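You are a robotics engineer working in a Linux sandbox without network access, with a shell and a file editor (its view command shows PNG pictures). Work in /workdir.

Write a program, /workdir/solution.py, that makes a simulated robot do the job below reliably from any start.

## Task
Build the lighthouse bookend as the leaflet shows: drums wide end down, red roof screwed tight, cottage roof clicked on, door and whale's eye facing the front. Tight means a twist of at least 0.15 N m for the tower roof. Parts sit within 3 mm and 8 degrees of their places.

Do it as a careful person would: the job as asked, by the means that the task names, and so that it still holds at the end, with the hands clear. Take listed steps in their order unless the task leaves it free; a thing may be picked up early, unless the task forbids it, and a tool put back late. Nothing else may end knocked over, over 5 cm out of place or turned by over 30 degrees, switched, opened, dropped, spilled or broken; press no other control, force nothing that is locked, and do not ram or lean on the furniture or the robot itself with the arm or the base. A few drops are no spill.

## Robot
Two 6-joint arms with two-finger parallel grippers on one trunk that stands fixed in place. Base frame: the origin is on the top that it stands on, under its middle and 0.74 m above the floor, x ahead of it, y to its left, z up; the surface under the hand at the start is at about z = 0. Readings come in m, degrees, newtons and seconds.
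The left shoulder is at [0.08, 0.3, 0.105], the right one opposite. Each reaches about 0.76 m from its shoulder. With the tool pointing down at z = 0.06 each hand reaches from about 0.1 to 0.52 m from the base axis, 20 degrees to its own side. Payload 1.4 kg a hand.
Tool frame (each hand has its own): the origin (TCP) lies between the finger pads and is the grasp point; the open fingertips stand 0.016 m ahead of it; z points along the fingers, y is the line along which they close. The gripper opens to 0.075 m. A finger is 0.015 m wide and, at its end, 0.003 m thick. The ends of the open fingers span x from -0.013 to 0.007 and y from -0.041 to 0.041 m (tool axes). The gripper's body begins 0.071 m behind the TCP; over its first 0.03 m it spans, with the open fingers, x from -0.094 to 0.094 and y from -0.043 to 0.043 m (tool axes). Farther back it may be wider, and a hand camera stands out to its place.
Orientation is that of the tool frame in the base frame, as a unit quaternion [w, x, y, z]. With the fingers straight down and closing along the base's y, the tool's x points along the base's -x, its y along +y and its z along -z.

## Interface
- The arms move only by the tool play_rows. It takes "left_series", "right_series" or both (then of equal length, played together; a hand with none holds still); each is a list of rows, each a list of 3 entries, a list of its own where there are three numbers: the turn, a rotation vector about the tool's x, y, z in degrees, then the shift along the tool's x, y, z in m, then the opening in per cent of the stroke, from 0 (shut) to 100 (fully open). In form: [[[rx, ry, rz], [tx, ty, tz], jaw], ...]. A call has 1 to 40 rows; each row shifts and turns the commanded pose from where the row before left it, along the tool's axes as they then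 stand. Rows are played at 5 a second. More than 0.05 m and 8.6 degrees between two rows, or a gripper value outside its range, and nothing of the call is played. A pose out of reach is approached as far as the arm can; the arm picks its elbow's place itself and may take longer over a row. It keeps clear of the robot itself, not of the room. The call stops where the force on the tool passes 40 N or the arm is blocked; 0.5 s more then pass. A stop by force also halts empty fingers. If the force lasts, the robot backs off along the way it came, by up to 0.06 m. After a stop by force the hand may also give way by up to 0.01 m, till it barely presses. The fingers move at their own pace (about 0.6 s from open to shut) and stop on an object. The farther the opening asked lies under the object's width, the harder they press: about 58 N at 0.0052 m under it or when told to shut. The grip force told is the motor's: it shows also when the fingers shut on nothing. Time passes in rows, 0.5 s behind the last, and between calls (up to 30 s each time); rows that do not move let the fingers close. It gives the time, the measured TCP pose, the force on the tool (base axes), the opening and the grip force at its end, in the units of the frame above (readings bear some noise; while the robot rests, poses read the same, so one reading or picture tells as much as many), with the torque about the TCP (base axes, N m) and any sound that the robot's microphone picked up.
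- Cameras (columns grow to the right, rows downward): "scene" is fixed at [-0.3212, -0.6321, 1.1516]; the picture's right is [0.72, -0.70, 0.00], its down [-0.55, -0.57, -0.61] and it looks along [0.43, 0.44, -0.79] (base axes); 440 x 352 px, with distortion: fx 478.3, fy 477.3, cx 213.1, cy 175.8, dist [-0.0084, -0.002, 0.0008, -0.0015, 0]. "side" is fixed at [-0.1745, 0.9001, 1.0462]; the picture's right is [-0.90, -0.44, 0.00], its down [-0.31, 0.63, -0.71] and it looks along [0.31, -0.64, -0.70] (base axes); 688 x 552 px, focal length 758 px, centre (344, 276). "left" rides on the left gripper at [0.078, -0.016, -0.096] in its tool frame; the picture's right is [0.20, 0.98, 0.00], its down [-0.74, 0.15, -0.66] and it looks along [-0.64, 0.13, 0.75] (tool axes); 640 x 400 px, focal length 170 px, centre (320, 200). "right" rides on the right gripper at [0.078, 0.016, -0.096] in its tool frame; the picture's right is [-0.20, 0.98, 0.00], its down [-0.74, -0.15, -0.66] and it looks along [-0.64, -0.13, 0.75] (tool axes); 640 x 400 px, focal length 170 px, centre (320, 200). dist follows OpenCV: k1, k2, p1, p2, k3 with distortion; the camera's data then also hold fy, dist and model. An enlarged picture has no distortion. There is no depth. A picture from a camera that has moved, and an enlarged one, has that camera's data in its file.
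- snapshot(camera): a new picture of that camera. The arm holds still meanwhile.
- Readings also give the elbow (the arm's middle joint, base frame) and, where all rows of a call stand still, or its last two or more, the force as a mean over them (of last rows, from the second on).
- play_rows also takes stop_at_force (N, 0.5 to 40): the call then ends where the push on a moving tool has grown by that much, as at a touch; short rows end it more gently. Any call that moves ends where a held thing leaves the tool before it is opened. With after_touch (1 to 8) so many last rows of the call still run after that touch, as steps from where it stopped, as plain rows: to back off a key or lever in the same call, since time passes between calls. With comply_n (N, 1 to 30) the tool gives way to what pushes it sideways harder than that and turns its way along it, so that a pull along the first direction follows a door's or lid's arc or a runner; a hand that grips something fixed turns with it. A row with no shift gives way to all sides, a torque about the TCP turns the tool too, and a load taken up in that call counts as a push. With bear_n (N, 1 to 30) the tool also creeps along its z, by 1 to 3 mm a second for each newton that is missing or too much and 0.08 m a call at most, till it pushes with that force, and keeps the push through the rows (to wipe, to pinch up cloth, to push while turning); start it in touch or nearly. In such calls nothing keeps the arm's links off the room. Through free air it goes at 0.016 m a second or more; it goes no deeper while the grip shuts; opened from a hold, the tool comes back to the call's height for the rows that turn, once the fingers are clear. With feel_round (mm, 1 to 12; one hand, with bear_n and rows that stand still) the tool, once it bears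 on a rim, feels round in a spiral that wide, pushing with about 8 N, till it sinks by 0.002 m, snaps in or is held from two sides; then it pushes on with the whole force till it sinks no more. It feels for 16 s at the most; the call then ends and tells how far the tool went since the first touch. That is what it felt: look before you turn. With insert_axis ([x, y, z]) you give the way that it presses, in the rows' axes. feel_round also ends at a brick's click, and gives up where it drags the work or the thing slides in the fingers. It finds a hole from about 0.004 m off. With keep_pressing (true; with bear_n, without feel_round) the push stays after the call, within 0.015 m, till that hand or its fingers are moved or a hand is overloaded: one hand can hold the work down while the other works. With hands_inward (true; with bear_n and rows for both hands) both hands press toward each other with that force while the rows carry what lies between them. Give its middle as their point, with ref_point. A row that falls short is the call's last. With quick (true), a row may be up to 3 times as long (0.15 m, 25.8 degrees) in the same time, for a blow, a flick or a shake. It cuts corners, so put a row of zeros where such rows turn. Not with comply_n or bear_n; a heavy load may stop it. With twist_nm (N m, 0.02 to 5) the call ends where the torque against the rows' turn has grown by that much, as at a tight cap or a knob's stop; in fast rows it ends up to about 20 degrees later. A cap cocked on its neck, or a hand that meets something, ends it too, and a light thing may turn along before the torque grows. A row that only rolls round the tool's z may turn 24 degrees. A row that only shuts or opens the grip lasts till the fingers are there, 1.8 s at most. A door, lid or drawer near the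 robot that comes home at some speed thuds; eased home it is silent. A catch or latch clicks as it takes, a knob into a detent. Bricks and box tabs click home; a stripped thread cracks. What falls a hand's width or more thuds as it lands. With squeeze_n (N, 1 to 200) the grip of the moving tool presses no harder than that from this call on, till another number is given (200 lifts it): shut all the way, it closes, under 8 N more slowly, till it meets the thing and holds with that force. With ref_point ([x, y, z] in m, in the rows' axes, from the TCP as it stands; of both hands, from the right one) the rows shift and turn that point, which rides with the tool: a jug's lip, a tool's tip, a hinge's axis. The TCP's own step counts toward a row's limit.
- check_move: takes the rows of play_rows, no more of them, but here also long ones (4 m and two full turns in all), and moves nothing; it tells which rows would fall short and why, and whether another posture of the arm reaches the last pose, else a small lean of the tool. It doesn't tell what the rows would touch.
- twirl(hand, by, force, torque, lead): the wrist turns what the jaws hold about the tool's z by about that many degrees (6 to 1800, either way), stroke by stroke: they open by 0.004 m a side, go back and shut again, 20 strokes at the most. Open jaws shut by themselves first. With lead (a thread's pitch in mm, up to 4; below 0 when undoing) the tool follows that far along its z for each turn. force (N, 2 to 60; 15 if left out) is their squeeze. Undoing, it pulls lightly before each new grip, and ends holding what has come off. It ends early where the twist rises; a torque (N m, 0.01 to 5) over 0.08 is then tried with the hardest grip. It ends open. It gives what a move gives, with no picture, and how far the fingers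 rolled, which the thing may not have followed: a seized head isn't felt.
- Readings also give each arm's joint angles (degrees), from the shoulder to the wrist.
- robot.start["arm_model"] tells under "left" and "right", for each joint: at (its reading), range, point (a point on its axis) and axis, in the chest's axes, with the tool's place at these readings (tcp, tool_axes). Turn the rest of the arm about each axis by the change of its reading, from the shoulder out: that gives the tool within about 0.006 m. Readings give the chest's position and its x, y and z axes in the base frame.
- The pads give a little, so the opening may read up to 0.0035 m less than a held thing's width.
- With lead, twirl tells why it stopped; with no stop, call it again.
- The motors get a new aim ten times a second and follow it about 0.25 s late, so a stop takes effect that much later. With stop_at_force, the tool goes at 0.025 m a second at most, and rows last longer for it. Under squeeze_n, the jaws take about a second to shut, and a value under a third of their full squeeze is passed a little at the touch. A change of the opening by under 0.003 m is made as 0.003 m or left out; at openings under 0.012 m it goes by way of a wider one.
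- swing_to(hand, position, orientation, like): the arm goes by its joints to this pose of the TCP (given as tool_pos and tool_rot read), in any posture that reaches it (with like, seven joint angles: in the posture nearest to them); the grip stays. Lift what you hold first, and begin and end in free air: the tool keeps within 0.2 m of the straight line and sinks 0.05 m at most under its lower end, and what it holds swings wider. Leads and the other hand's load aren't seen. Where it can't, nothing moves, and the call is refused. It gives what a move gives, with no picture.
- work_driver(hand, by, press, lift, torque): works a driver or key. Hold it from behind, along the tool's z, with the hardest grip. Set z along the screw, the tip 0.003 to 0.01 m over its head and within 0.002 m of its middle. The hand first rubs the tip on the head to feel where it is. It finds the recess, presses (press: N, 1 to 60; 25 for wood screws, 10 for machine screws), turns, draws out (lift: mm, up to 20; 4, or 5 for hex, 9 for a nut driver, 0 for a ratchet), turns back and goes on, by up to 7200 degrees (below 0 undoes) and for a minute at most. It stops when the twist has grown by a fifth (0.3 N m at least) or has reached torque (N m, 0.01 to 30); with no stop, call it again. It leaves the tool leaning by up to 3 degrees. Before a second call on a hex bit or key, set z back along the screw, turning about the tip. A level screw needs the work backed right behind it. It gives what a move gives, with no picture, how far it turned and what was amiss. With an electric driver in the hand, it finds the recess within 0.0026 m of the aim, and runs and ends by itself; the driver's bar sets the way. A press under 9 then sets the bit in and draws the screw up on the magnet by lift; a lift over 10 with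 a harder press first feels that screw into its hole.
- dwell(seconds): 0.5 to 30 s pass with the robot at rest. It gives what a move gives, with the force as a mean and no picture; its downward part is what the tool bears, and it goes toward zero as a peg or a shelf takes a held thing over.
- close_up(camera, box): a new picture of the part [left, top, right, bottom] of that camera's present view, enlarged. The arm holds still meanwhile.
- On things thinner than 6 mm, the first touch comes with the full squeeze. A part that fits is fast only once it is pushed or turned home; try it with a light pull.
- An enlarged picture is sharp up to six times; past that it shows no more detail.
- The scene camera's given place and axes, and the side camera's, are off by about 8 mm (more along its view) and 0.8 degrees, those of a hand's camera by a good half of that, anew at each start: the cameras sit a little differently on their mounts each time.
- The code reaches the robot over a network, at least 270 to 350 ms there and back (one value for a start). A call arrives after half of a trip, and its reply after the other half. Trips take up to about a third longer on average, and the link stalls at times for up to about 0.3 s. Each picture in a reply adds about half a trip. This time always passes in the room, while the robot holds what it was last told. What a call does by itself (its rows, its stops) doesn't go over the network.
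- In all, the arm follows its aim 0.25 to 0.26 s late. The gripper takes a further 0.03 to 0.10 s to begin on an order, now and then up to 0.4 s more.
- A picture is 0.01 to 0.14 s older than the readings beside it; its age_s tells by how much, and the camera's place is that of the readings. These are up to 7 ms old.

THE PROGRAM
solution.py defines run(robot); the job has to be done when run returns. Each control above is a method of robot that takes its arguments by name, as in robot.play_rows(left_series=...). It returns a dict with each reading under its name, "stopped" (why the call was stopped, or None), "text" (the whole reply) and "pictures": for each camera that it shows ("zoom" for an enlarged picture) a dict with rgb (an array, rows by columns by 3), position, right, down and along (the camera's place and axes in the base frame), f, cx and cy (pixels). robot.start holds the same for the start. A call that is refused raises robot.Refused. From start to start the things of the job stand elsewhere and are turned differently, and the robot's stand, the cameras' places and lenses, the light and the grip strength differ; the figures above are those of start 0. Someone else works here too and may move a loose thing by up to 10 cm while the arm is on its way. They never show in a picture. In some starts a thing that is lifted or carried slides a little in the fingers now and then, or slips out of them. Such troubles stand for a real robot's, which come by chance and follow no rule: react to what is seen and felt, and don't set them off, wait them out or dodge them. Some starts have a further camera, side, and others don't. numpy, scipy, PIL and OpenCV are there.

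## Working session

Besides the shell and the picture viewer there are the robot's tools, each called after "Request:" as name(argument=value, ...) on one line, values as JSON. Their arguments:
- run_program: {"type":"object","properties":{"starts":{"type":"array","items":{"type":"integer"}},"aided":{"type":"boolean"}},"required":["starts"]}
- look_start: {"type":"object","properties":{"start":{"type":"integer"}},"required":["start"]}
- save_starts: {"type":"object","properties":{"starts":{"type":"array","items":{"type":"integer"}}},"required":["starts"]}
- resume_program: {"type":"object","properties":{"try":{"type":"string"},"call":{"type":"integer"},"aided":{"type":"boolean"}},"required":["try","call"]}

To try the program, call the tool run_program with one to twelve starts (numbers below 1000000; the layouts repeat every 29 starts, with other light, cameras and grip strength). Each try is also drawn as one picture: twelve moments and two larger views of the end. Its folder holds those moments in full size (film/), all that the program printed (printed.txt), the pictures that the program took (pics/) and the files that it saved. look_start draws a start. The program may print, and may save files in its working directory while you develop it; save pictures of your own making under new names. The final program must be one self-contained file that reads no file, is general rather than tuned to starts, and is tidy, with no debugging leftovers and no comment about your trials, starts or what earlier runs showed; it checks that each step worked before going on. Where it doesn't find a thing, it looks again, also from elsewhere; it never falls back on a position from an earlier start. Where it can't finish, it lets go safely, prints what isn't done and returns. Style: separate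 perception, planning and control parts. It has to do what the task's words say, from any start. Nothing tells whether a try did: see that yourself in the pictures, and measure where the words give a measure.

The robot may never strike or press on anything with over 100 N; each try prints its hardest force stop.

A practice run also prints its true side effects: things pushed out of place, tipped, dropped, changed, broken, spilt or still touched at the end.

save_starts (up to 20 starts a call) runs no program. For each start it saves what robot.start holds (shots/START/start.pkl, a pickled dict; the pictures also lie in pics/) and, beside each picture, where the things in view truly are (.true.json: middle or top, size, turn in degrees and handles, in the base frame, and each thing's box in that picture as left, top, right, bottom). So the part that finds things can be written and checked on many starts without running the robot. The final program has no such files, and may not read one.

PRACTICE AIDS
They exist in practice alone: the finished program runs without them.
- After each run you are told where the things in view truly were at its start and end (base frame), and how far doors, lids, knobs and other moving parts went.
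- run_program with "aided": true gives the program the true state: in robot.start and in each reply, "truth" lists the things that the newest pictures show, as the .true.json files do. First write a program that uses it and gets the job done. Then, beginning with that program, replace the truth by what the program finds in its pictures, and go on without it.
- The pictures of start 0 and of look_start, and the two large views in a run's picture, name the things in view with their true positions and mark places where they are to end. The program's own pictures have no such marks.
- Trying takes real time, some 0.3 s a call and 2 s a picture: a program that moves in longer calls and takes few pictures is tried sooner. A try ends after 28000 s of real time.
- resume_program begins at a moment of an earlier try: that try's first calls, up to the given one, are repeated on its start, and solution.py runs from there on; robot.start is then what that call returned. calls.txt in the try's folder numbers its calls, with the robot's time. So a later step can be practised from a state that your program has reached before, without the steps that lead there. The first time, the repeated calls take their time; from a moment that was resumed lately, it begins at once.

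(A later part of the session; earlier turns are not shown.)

View /workdir/tmp/a.png

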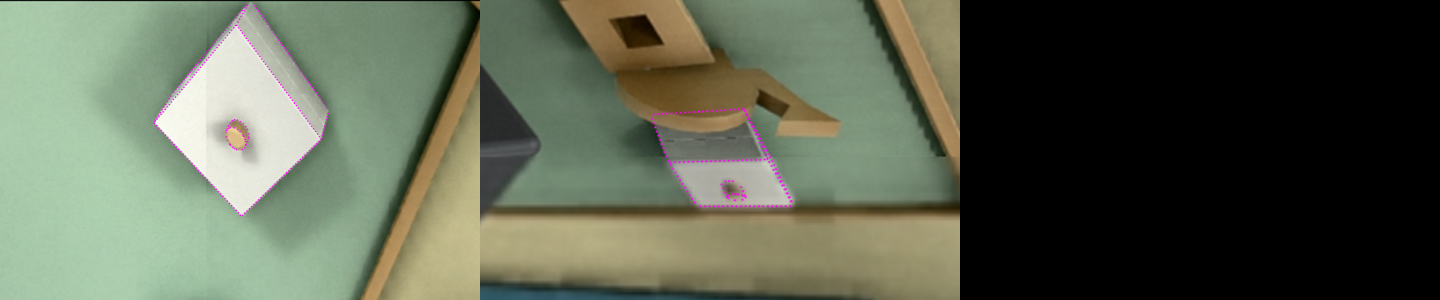

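```bash
cd /workdir; ls; wc -l src/*.py
```

```text
cal_arm.py
cal_arm2.py
cal_base.py
cal_fing.py
cal_parts.py
cal_whale.py
label.py
mont.py
pics
runs
shots
solution.py
src
start0
t_survey.py
tmp
   35 src/arm0.py
   83 src/calib.py
   42 src/dev.py
  111 src/kin.py
  228 src/scene.py
  113 src/shapes.py
   97 src/solid.py
  270 src/vis.py
  979 total
```

```bash
cd /workdir; cat src/kin.py src/solid.py src/shapes.py
```

```text
import numpy as np
from scipy.spatial.transform import Rotation

UP = np.array([0.0, 0.0, 1.0])

def unit(v):
    v = np.asarray(v, float)
    return v / np.linalg.norm(v, axis=-1, keepdims=True)

def rot(vec):
    return Rotation.from_rotvec(vec).as_matrix()

def rotvec(R):
    return Rotation.from_matrix(R).as_rotvec()

def rot_z(a):
    c, s = np.cos(a), np.sin(a)
    return np.array([[c, -s, 0], [s, c, 0], [0, 0, 1.0]])

def rot_y(a):
    c, s = np.cos(a), np.sin(a)
    return np.array([[c, 0, s], [0, 1.0, 0], [-s, 0, c]])

def rot_x(a):
    c, s = np.cos(a), np.sin(a)
    return np.array([[1.0, 0, 0], [0, c, -s], [0, s, c]])

def pose(R=None, p=(0, 0, 0)):
    T = np.eye(4)
    if R is not None:
        T[:3, :3] = R
    T[:3, 3] = p
    return T

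def inv(T):
    return pose(T[:3, :3].T, -T[:3, :3].T @ T[:3, 3])

def apply(T, X):
    return np.asarray(X) @ T[:3, :3].T + T[:3, 3]

def from_quat(q):
    return Rotation.from_quat([q[1], q[2], q[3], q[0]]).as_matrix()

def to_quat(R):
    x, y, z, w = Rotation.from_matrix(R).as_quat()
    return [float(w), float(x), float(y), float(z)]

def tool_rot(heading, lean):
    """Fingers down, leaning by `lean` towards `heading`, the camera on the far side from it."""
    return rot_z(heading) @ rot_y(np.pi - lean)

# canonical joints: yaw (ccw), shoulder, elbow, pitch, wrist yaw, roll  (rad)
L1, L2, L3, L4, OFF = 0.264, np.hypot(0.245, 0.06), 0.074, 0.1663, 0.044
A2 = np.arctan2(0.06, 0.245)
ROOT = {'left': np.array([0.06, 0.3, 0.105]), 'right': np.array([0.06, -0.3, 0.105])}
TOOL0 = rot_y(np.pi / 2)

def to_canon(hand, j):
    s = -1 if hand == 'left' else 1
    return np.radians([s * j[0], j[1], j[3] - 90, j[4], -s * (j[5] - 90), s * j[6]])

def from_canon(hand, q):
    s = -1 if hand == 'left' else 1
    d = np.degrees(q)
    return [s * d[0], d[1], 0.0, d[2] + 90, d[3], 90 - s * d[4], s * d[5]]

LO = np.radians([-148, -88, -88, -88, -88, -118])
HI = np.radians([148, 118, 85, 88, 88, 118])

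def chain(hand, q):
    R = rot_z(q[0]); p1 = ROOT[hand] + R @ [0.02, 0, 0]
    R = R @ rot_y(q[1]); p2 = p1 + R @ [0, 0, L1]
    R = R @ rot_y(q[2]); p3 = p2 + R @ [0.245, 0, 0.06]
    R = R @ rot_y(q[3]); p4 = p3 + R @ [L3, 0, 0]
    R = R @ rot_z(q[4]) @ rot_x(q[5])
    return [p1, p2, p3, p4], pose(R @ TOOL0, p4 + R @ [L4, 0, -OFF])

def fk(hand, q):
    return chain(hand, q)[1]

def ik(hand, T):
    R = T[:3, :3] @ TOOL0.T
    w = T[:3, 3] - R @ [L4, 0, -OFF] - ROOT[hand]
    q0 = np.arctan2(w[1], w[0])
    M = rot_z(-q0) @ R
    q4 = np.arcsin(np.clip(M[1, 0], -1, 1))
    pitch = np.arctan2(-M[2, 0], M[0, 0])
    q5 = np.arctan2(-M[1, 2], M[1, 1])
    r = np.hypot(w[0], w[1]) - 0.02 - L3 * np.cos(pitch)
    z = w[2] + L3 * np.sin(pitch)
    c = (r * r + z * z - L1 * L1 - L2 * L2) / (2 * L1 * L2)
    if abs(c) > 1:
        return None
    bend = np.arccos(c)
    q1 = np.arctan2(r, z) - np.arctan2(L2 * np.sin(bend), L1 + L2 * np.cos(bend))
    q2 = bend - (np.pi / 2 - A2)
    return np.array([q0, q1, q2, pitch - q1 - q2, q4, q5])

def margin(q):
    return -1.0 if q is None else float(np.min(np.minimum(q - LO, HI - q)))

def camera_mount(hand):
    side = 1 if hand == 'left' else -1
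    axes = [[0.2028 * side, -0.7385, -0.643], [0.9792, 0.153 * side, 0.1331 * side], [0, -0.6566, 0.7542]]
    return pose(Rotation.from_matrix(axes).as_matrix(), [0.078, -0.016 * side, -0.0957])

def twist(T):
    return np.concatenate([rotvec(T[:3, :3]), T[:3, 3]])

def nudge(T, d):
    return T @ pose(rot(d[:3]), d[3:6])
from kin import *
import cv2
from functools import lru_cache
from scipy.spatial import ConvexHull

MATERIALS = ['any', 'table', 'tray', 'wood', 'sea', 'red', 'white', 'grey', 'black', 'yellow', 'teal', 'navy', 'green',
             'plain']
MAT = {name: i for i, name in enumerate(MATERIALS)}


class Solid:
    """A convex body: its bounding planes and the edges between them."""

    def __init__(self, points, material, decal=None, edges=True):
        points = np.asarray(points, float)
        hull = ConvexHull(points)
        self.material = MAT[material]
        self.points = points[hull.vertices]
        self.centre = (self.points.min(0) + self.points.max(0)) / 2
        self.radius = np.linalg.norm(self.points - self.centre, axis=1).max()
        faces = hull.equations
        self.planes = faces[np.unique(np.round(faces, 5) + 0.0, axis=0, return_index=True)[1]]
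        rows = []
        for i, (corners, beside) in enumerate(zip(hull.simplices, hull.neighbors)):
            for k, j in enumerate(beside):
                flatness = faces[i, :3] @ faces[j, :3]
                if j < i or flatness > 0.99999 or not edges:
                    continue
                first, second = faces[i, :3], faces[j, :3]
                if decal is not None:
                    if max(first @ decal, second @ decal) < 0.99:
                        continue
                    first = second = np.asarray(decal, float)
                a, b = np.delete(corners, k)
                rows.append([*points[a], *points[b], *first, *second, flatness < 0.85])
        self.edges = np.array(rows).reshape(-1, 13)

    def hit(self, eye, rays):
        """Distance along each ray at which it enters the body (inf for a miss), and the face met."""
        depth, face = np.full(len(rays), np.inf), np.zeros((len(rays), 3))
        to = self.centre - eye
        near = np.flatnonzero(to @ to - (rays @ to) ** 2 < self.radius ** 2)
        if len(near):
            slope = rays[near] @ self.planes[:, :3].T
            slope[np.abs(slope) < 1e-12] = 1e-12
            t = -(self.planes[:, :3] @ eye + self.planes[:, 3]) / slope
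            entries = np.where(slope < 0, t, -np.inf)
            enter, leave = entries.max(1), np.where(slope > 0, t, np.inf).min(1)
            met = (enter < leave) & (enter > 0)
            depth[near[met]] = enter[met]
            face[near[met]] = self.planes[entries.argmax(1)[met], :3]
        return depth, face


def box(x, y, z, material, **kw):
    return Solid([[a, b, c] for a in x for b in y for c in z], material, **kw)


def lathe(profile, material, at=(0, 0), sides=36, **kw):
    turn = np.arange(sides) * 2 * np.pi / sides
    grow = 2 / (1 + np.cos(np.pi / sides))
    return Solid([[at[0] + grow * r * np.cos(a), at[1] + grow * r * np.sin(a), z] for r, z in profile for a in turn],
                 material, **kw)


def slab(outline, axis, span, material, **kw):
    """A flat outline drawn out along one axis."""
    return Solid([np.insert(np.array(p, float), axis, s) for p in outline for s in span], material, **kw)


class Shape:
    def __init__(self, solids):
        self.solids = solids
        self.edges = np.vstack([s.edges for s in solids])
        self.owner = np.concatenate([np.full(len(s.edges), i) for i, s in enumerate(solids)])
        self.points = np.vstack([s.points for s in solids])

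    def cast(self, T, rays, skip=None):
        """Depth, material and face normal met by the camera's rays; T is the shape's pose in the camera."""
        eye, local = inv(T)[:3, 3], rays @ T[:3, :3]
        depth, material, face = np.full(len(rays), np.inf), np.zeros(len(rays), int), np.zeros((len(rays), 3))
        for i, solid in enumerate(self.solids):
            d, n = solid.hit(eye, local)
            if skip is not None:
                d[skip == i] = np.inf
            nearer = d < depth
            depth[nearer], material[nearer], face[nearer] = d[nearer], solid.material, n[nearer]
        return depth, material, face


def cast_all(things, rays):
    depth, material = np.full(len(rays), np.inf), np.zeros(len(rays), int)
    for shape, T in things:
        d, m, _ = shape.cast(T, rays)
        material[d < depth] = m[d < depth]
        depth = np.minimum(depth, d)
    return depth, material
from solid import *

MM = 0.001
FRONT = np.array([0.0, -1.0, 0.0])

# The base's own frame: x along it with the upright at -x, the front at -y, the origin under its middle.
DECK, ROD_TOP = 0.022, 0.166
ROD, SLOT, PEGS = np.array([-0.022, 0.018]), np.array([0.040, -0.038]), np.array([0.066, 0.026])
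TRAY_FLOOR = 0.006


def base_shape():
    arc = [(side * (27 + 33 * np.cos(a)), 99 + 33 * np.sin(a)) for side in (-1, 1) for a in np.linspace(0, np.pi / 2, 7)]
    return Shape([
        box((-0.096, 0.112), (-0.06, 0.06), (0.004, DECK), 'sea'),
        box((-0.112, 0.112), (-0.06, 0.06), (0.0, 0.004), 'plain'),
        slab(np.array(arc + [(-60, 4), (60, 4)]) * MM, 0, (-0.112, -0.096), 'wood'),
        lathe([(0.004, DECK), (0.004, ROD_TOP - 0.003), (0.002, ROD_TOP - 0.0005)], 'plain', ROD, 20),
        box(SLOT[0] + [-0.0122, 0.0122], SLOT[1] + [-0.0062, 0.0062], (DECK, DECK + 5e-5), 'plain', decal=UP),
        *[lathe([(0.003, DECK), (0.003, 0.034)], 'wood', PEGS + [dx, 0], 20) for dx in (-0.012, 0.012)]])


def ring_shape(material, foot, top, height, bevel=0.0006):
    profile = [(foot - bevel, 0), (foot, bevel), (top, height - bevel), (top - bevel, height)]
    return Shape([lathe(profile, material, sides=40),
                  lathe([(0.0043, height), (0.0043, height + 5e-5)], 'plain', sides=20, decal=UP)])


def tower_roof_shape():
    return Shape([lathe([(0.0165, 0), (0.0166, 0.0104)], 'red', sides=40),
                  lathe([(0.0166, 0.0104), (0.0021, 0.0255)], 'red', sides=40),
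                  lathe([(0.0033, 0.0255), (0.0033, 0.0275), (0.002, 0.0307), (0.0005, 0.0316)], 'plain', sides=16)])


def cottage_shape():
    wall = (-0.01605, -0.016)
    return Shape([box((-0.022, 0.022), (-0.016, 0.016), (0, 0.0258), 'white'),
                  lathe([(0.003, 0.0258), (0.003, 0.0323)], 'wood', sides=20),
                  box((-0.005, 0.005), wall, (0.0004, 0.0188), 'green', decal=FRONT),
                  *[box((side * 0.009, side * 0.0171), wall, (0.0107, 0.0198), 'navy', decal=FRONT) for side in (-1, 1)]])


def cottage_roof_shape():
    return Shape([box((-0.025, 0.025), (-0.0191, 0.0191), (0, 0.0085), 'teal'),
                  slab([(-0.0191, 0.0085), (0.0191, 0.0085), (0, 0.0218)], 0, (-0.025, 0.025), 'teal')])


def whale_shape():
    """Origin under the middle of the tenon, tail towards +x, painted side towards -y."""
    body = [(-27.4, 12), (-28.1, 16.9), (-27.4, 22.8), (-24.8, 28.1), (-19.2, 33.1), (-12.8, 35.9), (-5.9, 36.5), (1, 35.8),
            (6.9, 32.9), (11.1, 29.5), (15.6, 22.3), (16.5, 12)]
    stem = [(12.6, 12), (19.8, 12), (26.9, 30.4), (21.6, 30.4), (15.6, 22.3)]
    fluke = [(21.6, 30.4), (26.9, 30.4), (32.9, 37.8), (15.7, 37.8)]
    belly = [(-27.4, 12), (-27.4, 14.5), (-20, 16.6), (-10, 17.2), (0, 15.8), (8.4, 12)]
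    eye = [(-16.3 + 2.45 * np.cos(a), 25.9 + 2.45 * np.sin(a)) for a in np.arange(14) * np.pi / 7]
    pieces = [np.array(piece) * MM for piece in (body, stem, fluke)]
    return Shape([*[slab(piece, 1, (-0.00605, 0.00605), 'wood') for piece in pieces],
                  *[slab(piece, 1, (-0.00609, -0.00605), 'navy', edges=False) for piece in pieces],
                  slab(np.array(belly) * MM, 1, (-0.00613, -0.00605), 'plain', edges=False),
                  slab(np.array(eye) * MM, 1, (-0.00613, -0.00605), 'plain', decal=FRONT),
                  box((-0.012, 0.012), (-0.006, 0.006), (0, 0.012), 'wood', edges=False)])


@lru_cache(maxsize=None)
def finger_shape(gap_mm):
    """Both fingers in the tool frame. A section is z, x from, x to, the inner face's offset and the thickness."""
    sections = np.array([(16, -0.4, 5.7, 0.4, 2.4), (14.8, -5.8, 6.4, 0, 3.0), (-11.7, -29.1, 6.4, 0.8, 6.7),
                         (-50, -73.4, 6.2, 4.7, 18.8), (-64, -90, 6.2, 5.5, 20)])
    solids = []
    for side in (-1, 1):
        corners = [[(x, side * (gap_mm / 2 + inner + t), z) for x in (x0, x1) for t in (0, thick)]
                   for z, x0, x1, inner, thick in sections]
        solids += [Solid(np.vstack(corners[a:b]) * MM, 'black', edges=a < 3) for a, b in ((0, 3), (2, 4), (3, 5))]
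    return Shape(solids)


class Part:
    """A piece of the kit. Its frame has z up and its origin under its middle.

    seat: its origin on the finished base; turns: how many ways round it fits (0 for any);
    pinches: the ways to take it, each a heading in its frame with the width there;
    grip: the lowest and the highest place for the fingertips.
    """

    def __init__(self, name, shape, colours, seat, turns, pinches, grip):
        self.name, self.shape, self.colours = name, shape, [MAT[c] for c in colours]
        self.seat, self.turns, self.pinches, self.grip = pose(None, seat), turns, pinches, grip
        self.height = shape.points[:, 2].max()
        self.radius = np.hypot(*shape.points[:, :2].T).max()
        self.middle = np.array([0, 0, self.height / 2])


def tower_parts():
    parts, level = [], DECK
    for name, colour, foot, top, height, bevel in [
            ('rock disc', 'grey', 28, 27, 14, 0.9), ('large red drum', 'red', 25, 22.75, 24, 0.6),
            ('large white drum', 'white', 22.75, 20.5, 24, 0.6), ('small red drum', 'red', 20.5, 18.75, 20, 0.6),
            ('small white drum', 'white', 18.75, 17, 20, 0.6), ('gallery disc', 'black', 23, 23, 11, 0.6),
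            ('lantern drum', 'yellow', 13, 13, 20, 0.6)]:
        shape = ring_shape(colour, foot * MM, top * MM, height * MM, bevel * MM)
        parts.append(Part(name, shape, [colour], [*ROD, level], 0, [(0, 2 * foot * MM)], (0.002, 0.25 * height * MM)))
        level += height * MM
    return parts, Part('tower roof', tower_roof_shape(), ['red'], [*ROD, level], 0, [(0, 0.033)], (0.002, 0.002))


BASE = Part('base', base_shape(), ['sea'], [0, 0, 0], 1, [], None)
WHALE = Part('whale', whale_shape(), ['wood', 'navy'], [*SLOT, DECK - 0.012], 1, [(0, 0.012), (np.pi, 0.012)], (0.017, 0.017))
COTTAGE = Part('cottage', cottage_shape(), ['white'], [*PEGS, DECK], 1,
               [(k * np.pi / 2, (0.032, 0.044)[k % 2]) for k in range(4)], (0.008, 0.008))
COTTAGE_ROOF = Part('cottage roof', cottage_roof_shape(), ['teal'], [*PEGS, DECK + 0.026], 2,
                    [(k * np.pi / 2, (0.038, 0.050)[k % 2]) for k in range(4)], (0.002, 0.002))
RINGS, TOWER_ROOF = tower_parts()
PARTS = [WHALE, COTTAGE, COTTAGE_ROOF, *RINGS, TOWER_ROOF]
```

```bash
cd /workdir; cat src/vis.py src/calib.py
```

```text
from shapes import *
from scipy.ndimage import gaussian_filter1d

# Each material's shade in light and in shadow, and its spread: log red/green and log blue/green against the table's,
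# and log brightness.
SHADES = {
    'table': [(0.0, 0.0, 5.35), (0.03, -0.10, 4.3), (0.03, 0.045, 0.25)],
    'tray': [(-0.2, 0.105, 5.25), (-0.19, 0.06, 4.2), (0.035, 0.04, 0.25)],
    'wood': [(0.115, -0.03, 5.35), (0.2, -0.38, 4.15), (0.035, 0.08, 0.25)],
    'sea': [(-0.42, 0.45, 5.15), (-0.5, 0.38, 4.1), (0.09, 0.055, 0.3)],
    'red': [(0.7, 0.12, 4.8), (1.1, -0.2, 3.9), (0.22, 0.22, 0.4)],
    'white': [(-0.05, 0.24, 5.6), (-0.03, 0.15, 4.75), (0.03, 0.045, 0.18)],
    'grey': [(-0.09, 0.31, 5.0), (-0.05, 0.17, 4.05), (0.035, 0.045, 0.2)],
    'black': [(-0.05, 0.33, 3.9), (0.03, -0.3, 3.4), (0.08, 0.11, 0.32)],
    'yellow': [(0.14, -0.7, 4.9), (0.17, -1.7, 4.2), (0.07, 0.2, 0.35)],
    'teal': [(-0.55, 0.27, 5.1), (-1.6, 0.26, 4.2), (0.15, 0.055, 0.45)],
    'navy': [(-0.4, 0.62, 4.3), (-1.2, 0.88, 4.2), (0.15, 0.11, 0.4)],
    'green': [(-0.7, -0.3, 4.4), (-1.2, -0.65, 4.1), (0.25, 0.2, 0.4)]}
SHADE_LOW, SHADE_STEP, SHADE_BINS = np.array([-1.8, -1.9, 3.0]), np.array([0.02, 0.02, 0.1]), np.array([165, 150, 28])


def shade(rgb):
    x = np.log(rgb + 15)
    return np.stack([x[..., 0] - x[..., 1], x[..., 2] - x[..., 1], x.mean(-1)], -1)


@lru_cache(maxsize=None)
def likeness_table():
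    """How like each material each shade is, from 0 to 255."""
    grid = (np.indices(SHADE_BINS).reshape(3, -1).T * SHADE_STEP + SHADE_LOW).astype(np.float32)
    distance = np.zeros((len(MATERIALS), len(grid)), np.float32)
    for name, (light, shadow, spread) in SHADES.items():
        offset, run = (grid - light) / spread, np.subtract(shadow, light) / spread
        distance[MAT[name]] = np.square(offset - np.clip(offset @ run / (run @ run), 0, 1)[:, None] * run).sum(1)
    nearest = np.minimum(distance[1:-1].min(0), 5)
    return (255 * np.exp(-np.maximum(distance - nearest, 0) / 6)).astype(np.uint8)


def table_tint(rgb):
    """The table's hue in this camera: the one that, with a tray's beside it, covers most of the picture."""
    hue = shade(cv2.blur(rgb, (3, 3)))[::2, ::2, :2].reshape(-1, 2)
    counts = np.histogram2d(*hue.T, bins=100, range=[(-0.505, 0.495), (-0.805, 0.195)])[0]
    counts = np.sqrt(cv2.GaussianBlur(counts, (0, 0), 1.2))
    score = (counts * (0.2 * counts.max() + np.roll(counts, (20, -10), (0, 1))))[42:73, 32:72]
    i, j = np.unravel_index(score.argmax(), score.shape)
    return np.array([-0.08 + 0.01 * i, -0.48 + 0.01 * j, 0.0])


class Picture:
    def __init__(self, rgb, f, centre, tint):
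        self.rgb, self.f, self.c, self.tint = np.ascontiguousarray(rgb, np.float32), f, np.asarray(centre, float), tint
        self.size = np.array(rgb.shape[1::-1])

    def project(self, X):
        return X[..., :2] / np.maximum(X[..., 2:], 1e-4) * self.f + self.c

    def rays(self, uv):
        return unit(np.concatenate([(uv - self.c) / self.f, np.ones(uv.shape[:-1] + (1,))], -1))

    def inside(self, uv, border=0):
        return ((uv >= border) & (uv <= self.size - 1 - border)).all(-1)

    def sample(self, uv):
        flat = np.clip(uv, -1e4, 1e4).astype(np.float32).reshape(-1, 1, 2)
        out = [cv2.remap(self.rgb, part[..., 0], part[..., 1], cv2.INTER_LINEAR, borderMode=cv2.BORDER_REPLICATE)
               for part in np.split(flat, np.arange(30000, len(flat), 30000)) if len(part)]
        return (np.concatenate(out) if out else np.zeros(0)).reshape(uv.shape[:-1] + (3,))

    def shades(self, rgb):
        bins = np.clip(np.rint((shade(rgb) - self.tint - SHADE_LOW) / SHADE_STEP), 0, SHADE_BINS - 1).astype(int)
        return np.ravel_multi_index(np.moveaxis(bins, -1, 0), SHADE_BINS)

    def likeness(self, uv, *materials):
        """How like any one of the materials the picture is at these places, from 0 to 1."""
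        shades = self.shades((self.sample(uv - 0.5) + self.sample(uv + 0.5)) / 2)
        return np.max([likeness_table()[m, shades] for m in materials], 0) / 255

    def piece(self, corner, size, scale):
        """A part of the picture at a smaller scale."""
        smooth = cv2.GaussianBlur(self.rgb, (0, 0), 0.45 / scale)
        warp = np.array([[scale, 0, -corner[0] * scale], [0, scale, -corner[1] * scale]])
        rgb = cv2.warpAffine(smooth, warp, tuple(np.ceil(size * scale).astype(int).tolist()), borderMode=cv2.BORDER_REPLICATE)
        return Picture(rgb, self.f * scale, (self.c - corner) * scale, self.tint)

    def cover(self, things, grow=1):
        """Where these shapes, posed in the camera, lie in the picture."""
        mask = np.zeros(self.rgb.shape[:2], np.uint8)
        for shape, T in things:
            for solid in shape.solids:
                seen = apply(T, solid.points)
                if seen[:, 2].max() > 0.01:
                    seen[:, 2] = np.maximum(seen[:, 2], 0.01)
                    cv2.fillConvexPoly(mask, cv2.convexHull(np.rint(self.project(seen)).astype(np.int32)), 1)
        return cv2.dilate(mask, np.ones((2 * grow + 1, 2 * grow + 1))) > 0

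    def open_at(self, uv, cover):
        at = np.clip(np.rint(uv), 0, self.size - 1).astype(int)
        return self.inside(uv) & ~cover[at[..., 1], at[..., 0]]


def across(normal):
    return normal @ np.array([[0.0, 1], [-1, 0]])


def outline(shape, T, picture, others=(), count=400, spacing=3.0):
    """Points on the shape's visible edges: place, pixel, normal in the picture and the materials on both sides."""
    E, eye = shape.edges, inv(T)[:3, 3]
    view = unit(eye - E[:, :3])
    first, second = (view * E[:, 6:9]).sum(1), (view * E[:, 9:12]).sum(1)
    shown = np.where(E[:, 12] > 0, np.maximum(first, second) > 0.02, (first > 0) != (second > 0))
    E, owner = E[shown], shape.owner[shown]
    cuts = np.ceil(np.linalg.norm(E[:, 3:6] - E[:, :3], axis=1) / 0.004).astype(int)
    edge = np.repeat(np.arange(len(E)), cuts)
    step = (E[edge, 3:6] - E[edge, :3]) / cuts[edge, None]
    start = E[edge, :3] + step * (np.arange(len(edge)) - np.repeat(np.cumsum(cuts) - cuts, cuts))[:, None]
    a, b = apply(T, start), apply(T, start + step)
    ua, ub = picture.project(a), picture.project(b)
    length = np.linalg.norm(ub - ua, axis=1) * (a[:, 2] > 0.01) * (b[:, 2] > 0.01) * picture.inside((ua + ub) / 2, 3)
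    run = np.cumsum(length)
    total = run[-1] if len(run) else 0.0
    at = np.arange(0.5, total, max(spacing, total / count))
    k = np.searchsorted(run, at)
    X = start[k] + step[k] * (1 - (run[k] - at) / length[k])[:, None]
    seen = apply(T, X)
    uv, far = picture.project(seen), np.linalg.norm(seen, axis=1)
    normal = across(unit(ub[k] - ua[k]))
    keep = picture.inside(uv, 3) & (shape.cast(T, unit(seen), owner[edge[k]])[0] > far - 0.0004)
    sides, faces, depths = [], [], []
    for sign in (-1, 1):
        rays = picture.rays(uv + sign * 2.0 * normal)
        depth, material, face = shape.cast(T, rays)
        if others:
            behind, stuff = cast_all(others, rays)
            material = np.where(behind < depth, stuff, material)
            keep &= cast_all(others, picture.rays(uv + sign * 4.0 * normal))[0] > far - 0.002
        sides.append(material)
        faces.append(face)
        depths.append(np.minimum(depth, 9.0))
    same = (sides[0] == sides[1]) & ((faces[0] * faces[1]).sum(1) > 0.9) & (np.abs(depths[0] - depths[1]) < 0.004)
    keep &= ~same & (np.minimum(*depths) < 9.0)
    return X[keep], uv[keep], normal[keep], np.stack(sides, 1)[keep]


def interior(shape, T, picture, others=(), count=18):
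    """A grid of pixels on the shape's visible, painted faces, and the material at each."""
    corners = np.clip(picture.project(apply(T, shape.points)), 0, picture.size - 1)
    uv = np.stack(np.meshgrid(*np.linspace(corners.min(0), corners.max(0), count).T), -1).reshape(-1, 2)
    depth, material, _ = shape.cast(T, picture.rays(uv))
    keep = (depth < cast_all(others, picture.rays(uv))[0]) & (material != MAT['plain'])
    return uv[keep], material[keep]


def colour_agreement(shape, T, picture, others=()):
    uv, material = interior(shape, T, picture, others)
    return float(np.mean(likeness_table()[material, picture.shades(picture.sample(uv))]) / 255) if len(uv) else 0.0


def edge_mark(slope, brightness):
    contrast = slope / (brightness + 25)
    return contrast ** 2 / (contrast ** 2 + 0.03 ** 2)


def find_edges(picture, uv, normal, sides, reach):
    """Offset of the likeliest edge along each normal, how well it is marked, and that with its colours weighed in."""
    step = max(0.5, reach / 24)
    n = int(np.ceil(reach / step)) + int(np.ceil(3.0 / step)) + 2
    t = np.arange(-n, n + 1) * step
    line = uv[:, None] + t[None, :, None] * normal[:, None]
    colour = sum(picture.sample(line + k * across(normal)[:, None]) for k in (-1.2, 0, 1.2)) / 3
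    slope = np.linalg.norm(gaussian_filter1d(colour, max(0.9 / step, 0.8), axis=1, order=1), axis=2) / step
    smooth = gaussian_filter1d(colour, 1.0 / step, axis=1)
    peak = (slope >= np.roll(slope, 1, 1)) & (slope > np.roll(slope, -1, 1)) & (np.abs(t) <= reach) & picture.inside(line, 1)
    mark = edge_mark(slope, smooth.max(2)) * peak
    weight, shades, gap = mark.copy(), picture.shades(smooth), max(1, int(round(2.5 / step)))
    for own, other, shift in ((sides[:, :1], sides[:, 1:], gap), (sides[:, 1:], sides[:, :1], -gap)):
        beside = np.roll(shades, shift, 1)
        weight *= np.where(own == MAT['any'], 1 - 0.6 / 255 * likeness_table()[other, beside] * (other != MAT['plain']),
                           0.15 + 0.85 / 255 * likeness_table()[own, beside])
    best = (weight * np.exp(-(t / reach) ** 2)).argmax(1).clip(1, 2 * n - 1)
    row = np.arange(len(uv))
    before, here, after = (slope[row, best + k] for k in (-1, 0, 1))
    shift = 0.5 * (before - after) / np.minimum(before - 2 * here + after, -1e-6)
    return t[best] + shift.clip(-0.5, 0.5) * step, mark[row, best], weight[row, best]


class Fit:
    """A shape's pose in the camera, what the edges tell of it, and how well edges and colours agree (0 to 1)."""

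    def __init__(self, T, information=np.zeros((6, 6)), found=0.0, colour=0.0, count=0):
        self.T, self.information, self.found, self.colour, self.count = T, information, found, colour, count
        self.quality = found * min(1.0, colour / 0.7) * min(1.0, count / 40)


def fit_shape(shape, T0, covariance, pictures, reach, others=(), start=None):
    """Moves the shape from T0 (known with this covariance) onto the edges within `reach` metres of it."""
    prior, T, fine = np.linalg.inv(covariance), T0 if start is None else start, 0
    while fine < 2:
        marks = []
        for picture in pictures:
            X, uv, normal, sides = outline(shape, T, picture, others, count=300)
            if len(X) > 5:
                pixels = float(np.clip(reach * picture.f / np.median(apply(T, X)[:, 2]), 2.5, 70))
                offset, mark, weight = find_edges(picture, uv, normal, sides, pixels)
                marks.append((picture, X, normal, uv + offset[:, None] * normal, mark, weight, pixels))
        if not marks:
            return Fit(T)
        for shrink in (1.0, 0.6, 0.4, 0.25, 0.2, 0.2):
            information, pull, hits = np.zeros((6, 6)), np.zeros(6), []
            for picture, X, normal, goal, mark, weight, pixels in marks:
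                seen = apply(T, X)
                miss = ((goal - picture.project(seen)) * normal).sum(1)
                gain = normal * picture.f / seen[:, 2:]
                gain = np.column_stack([gain, -(gain * seen[:, :2]).sum(1) / seen[:, 2]]) @ T[:3, :3]
                J = np.hstack([np.cross(X, gain), gain])
                scale = max(0.6, pixels * shrink * 0.5)
                w = weight / (1 + (miss / scale) ** 2) ** 2 / (max(1.0, scale) ** 2 * max(1.0, len(X) / 100))
                information += J.T @ (J * w[:, None])
                pull += J.T @ (w * miss)
                hits.append((np.abs(miss) < 1.2) & (mark > 0.25))
            T = nudge(T, np.linalg.solve(information + prior, pull - prior @ twist(inv(T0) @ T)))
        fine += max(m[-1] for m in marks) <= 2.5
        reach *= 0.5
    hits = np.concatenate(hits)
    return Fit(T, information, float(hits.mean()), colour_agreement(shape, T, marks[0][0], others), len(hits))


def slide(T, point, picture, shift, normal):
    """The pose moved square to `normal` so that its `point` shifts by so many pixels."""
    seen = apply(T, point)
    ray = picture.rays(picture.project(seen) + shift)
    return pose(T[:3, :3], T[:3, 3] + ray * np.clip((seen @ normal) / (ray @ normal), 0.02, 1.5) - seen)


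def search(shape, poses, picture, reach, normal, others=()):
    """Slides each pose by up to `reach` metres to where edges and colours match best. Gives them best first."""
    middle = (shape.points.min(0) + shape.points.max(0)) / 2
    seen = np.vstack([apply(T, shape.points) for T in poses])
    corners = np.clip(picture.project(seen), -0.3 * picture.size, 1.3 * picture.size)
    pixels = reach * picture.f / max(np.median(seen[:, 2]), 0.05)
    scale = min(1.0, 70 / max(np.ptp(corners, axis=0).max(), pixels, 1.0))
    n = int(np.ceil(pixels * scale))
    corner = corners.min(0) - (n + 6) / scale
    small = picture.piece(corner, np.ptp(corners, axis=0) + 2 * (n + 6) / scale, scale)
    grid = np.stack(np.meshgrid(*map(np.arange, small.size)), -1)
    hidden = small.cover(others) | ~picture.inside(grid / scale + corner)
    shades = small.shades(small.rgb)
    paints = sorted({solid.material for solid in shape.solids} - {MAT['plain']})
    colours = {m: np.where(hidden, 0.4, likeness_table()[m, shades] / 255) for m in paints}
    own = np.max(list(colours.values()), 0)
    gx, gy = (cv2.Sobel(small.rgb, cv2.CV_32F, *d) / 8 for d in ((1, 0), (0, 1)))
    edges = [np.where(hidden, 0.3, edge_mark(np.linalg.norm(gx * np.cos(a) + gy * np.sin(a), axis=2) / 2, small.rgb.max(2)))
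             for a in np.arange(8) * np.pi / 8]

    def mean(maps, uv):
        at = np.clip(np.rint(uv), n, small.size - n - 1).astype(int)
        return sum(m[v - n:v + n + 1, u - n:u + n + 1] for m, (u, v) in zip(maps, at)) / max(len(at), 1)

    results, offsets = [], np.arange(-n, n + 1)
    for T in poses:
        _, uv, facing, sides = outline(shape, T, small, count=90, spacing=1.5)
        inner, material = interior(shape, T, small, count=12)
        if len(uv) < 8 or len(inner) < 4:
            continue
        outer = np.vstack([(uv + sign * 3 * facing)[sides[:, k] == MAT['any']] for k, sign in enumerate((-1, 1))])
        bins = np.rint(np.arctan2(facing[:, 1], facing[:, 0]) / np.pi * 8).astype(int) % 8
        score = (mean([colours[m] for m in material], inner) + mean([edges[b] for b in bins], uv)
                 - 0.4 * mean([own] * len(outer), outer) - 0.03 * (offsets[:, None] ** 2 + offsets ** 2) / n ** 2)
        v, u = np.unravel_index(score.argmax(), score.shape)
        results.append((score[v, u], slide(T, middle, small, np.array([u - n, v - n]), normal)))
    return [T for _, T in sorted(results, key=lambda result: -result[0])]
from vis import *

HANDS = ('left', 'right')


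def adjoint(T):
    """Carries a small motion (turn, shift) from the frame T into the frame that T is given in."""
    R, p = T[:3, :3], T[:3, 3]
    return np.block([[R, np.zeros((3, 3))], [np.cross(p, R.T).T, R]])


def upright(x, y, z, yaw):
    return pose(rot_z(yaw), [x, y, z])


def yaw_of(T):
    return float(np.arctan2(T[1, 0], T[0, 0]))


class Calibration:
    """A Kalman filter over each arm's joint offsets and camera mount, and the place of the base."""

    OWN = {'left': slice(0, 12), 'right': slice(12, 24)}
    SLACK = np.diag(np.square([0.006] * 3 + [0.0025] * 3))

    def __init__(self):
        self.state = np.zeros(27)
        self.covariance = np.diag(np.square(np.tile([0.025, 0.02, 0.025, 0.04, 0.035, 0.04] + [0.006] * 3 + [0.005] * 3, 2)
                                            .tolist() + [1.0] * 3))

    def offsets(self, hand):
        return self.state[self.OWN[hand]][:6]

    def mount(self, hand, state=None):
        return nudge(camera_mount(hand), (self.state if state is None else state)[self.OWN[hand]][6:])

    def camera(self, hand, q, state=None):
        state = self.state if state is None else state
        return fk(hand, q + state[self.OWN[hand]][:6]) @ self.mount(hand, state)

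    def base(self, state=None):
        x, y, yaw = (self.state if state is None else state)[24:]
        return upright(x, y, 0.0, yaw)

    def put_base(self, T, spread=0.1):
        self.state[24:] = T[0, 3], T[1, 3], yaw_of(T)
        self.covariance[24:], self.covariance[:, 24:] = 0.0, 0.0
        self.loosen_base(spread)

    def loosen_base(self, spread):
        self.covariance[24:, 24:] += np.diag(np.square([spread, spread, 8 * spread]))

    def slope(self, predict, state):
        here = inv(predict(state))
        return np.array([twist(here @ predict(state + 1e-5 * e)) / 1e-5 for e in np.eye(27)]).T

    def doubt(self, hand, q):
        """Covariance of the camera's pose, in its own axes."""
        H = self.slope(lambda state: self.camera(hand, q, state), self.state)
        return H @ self.covariance @ H.T + self.SLACK

    def absorb(self, predict, fit, slack):
        """Takes in one fitted pose, unless it is at odds with the rest. Tells whether it did."""
        carry = adjoint(inv(fit.T))
        noise = np.linalg.inv(fit.information / 4 + np.eye(6)) + carry @ slack @ carry.T
        state = self.state
        for _ in range(3):
            H = self.slope(predict, state)
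            surprise = twist(inv(predict(state)) @ fit.T) + H @ (state - self.state)
            weight = np.linalg.inv(H @ self.covariance @ H.T + noise)
            gain = self.covariance @ H.T @ weight
            state = self.state + gain @ surprise
        if surprise @ weight @ surprise > 40:
            return False
        self.state, self.covariance = state, self.covariance - gain @ H @ self.covariance
        self.covariance = (self.covariance + self.covariance.T) / 2
        return True

    def see_base(self, hand, q, fit):
        return self.absorb(lambda state: inv(self.camera(hand, q, state)) @ self.base(state), fit, self.SLACK)

    def see_fingers(self, hand, fit):
        return self.absorb(lambda state: inv(self.mount(hand, state)), fit, np.diag(np.square([0.002] * 3 + [0.0007] * 3)))
```

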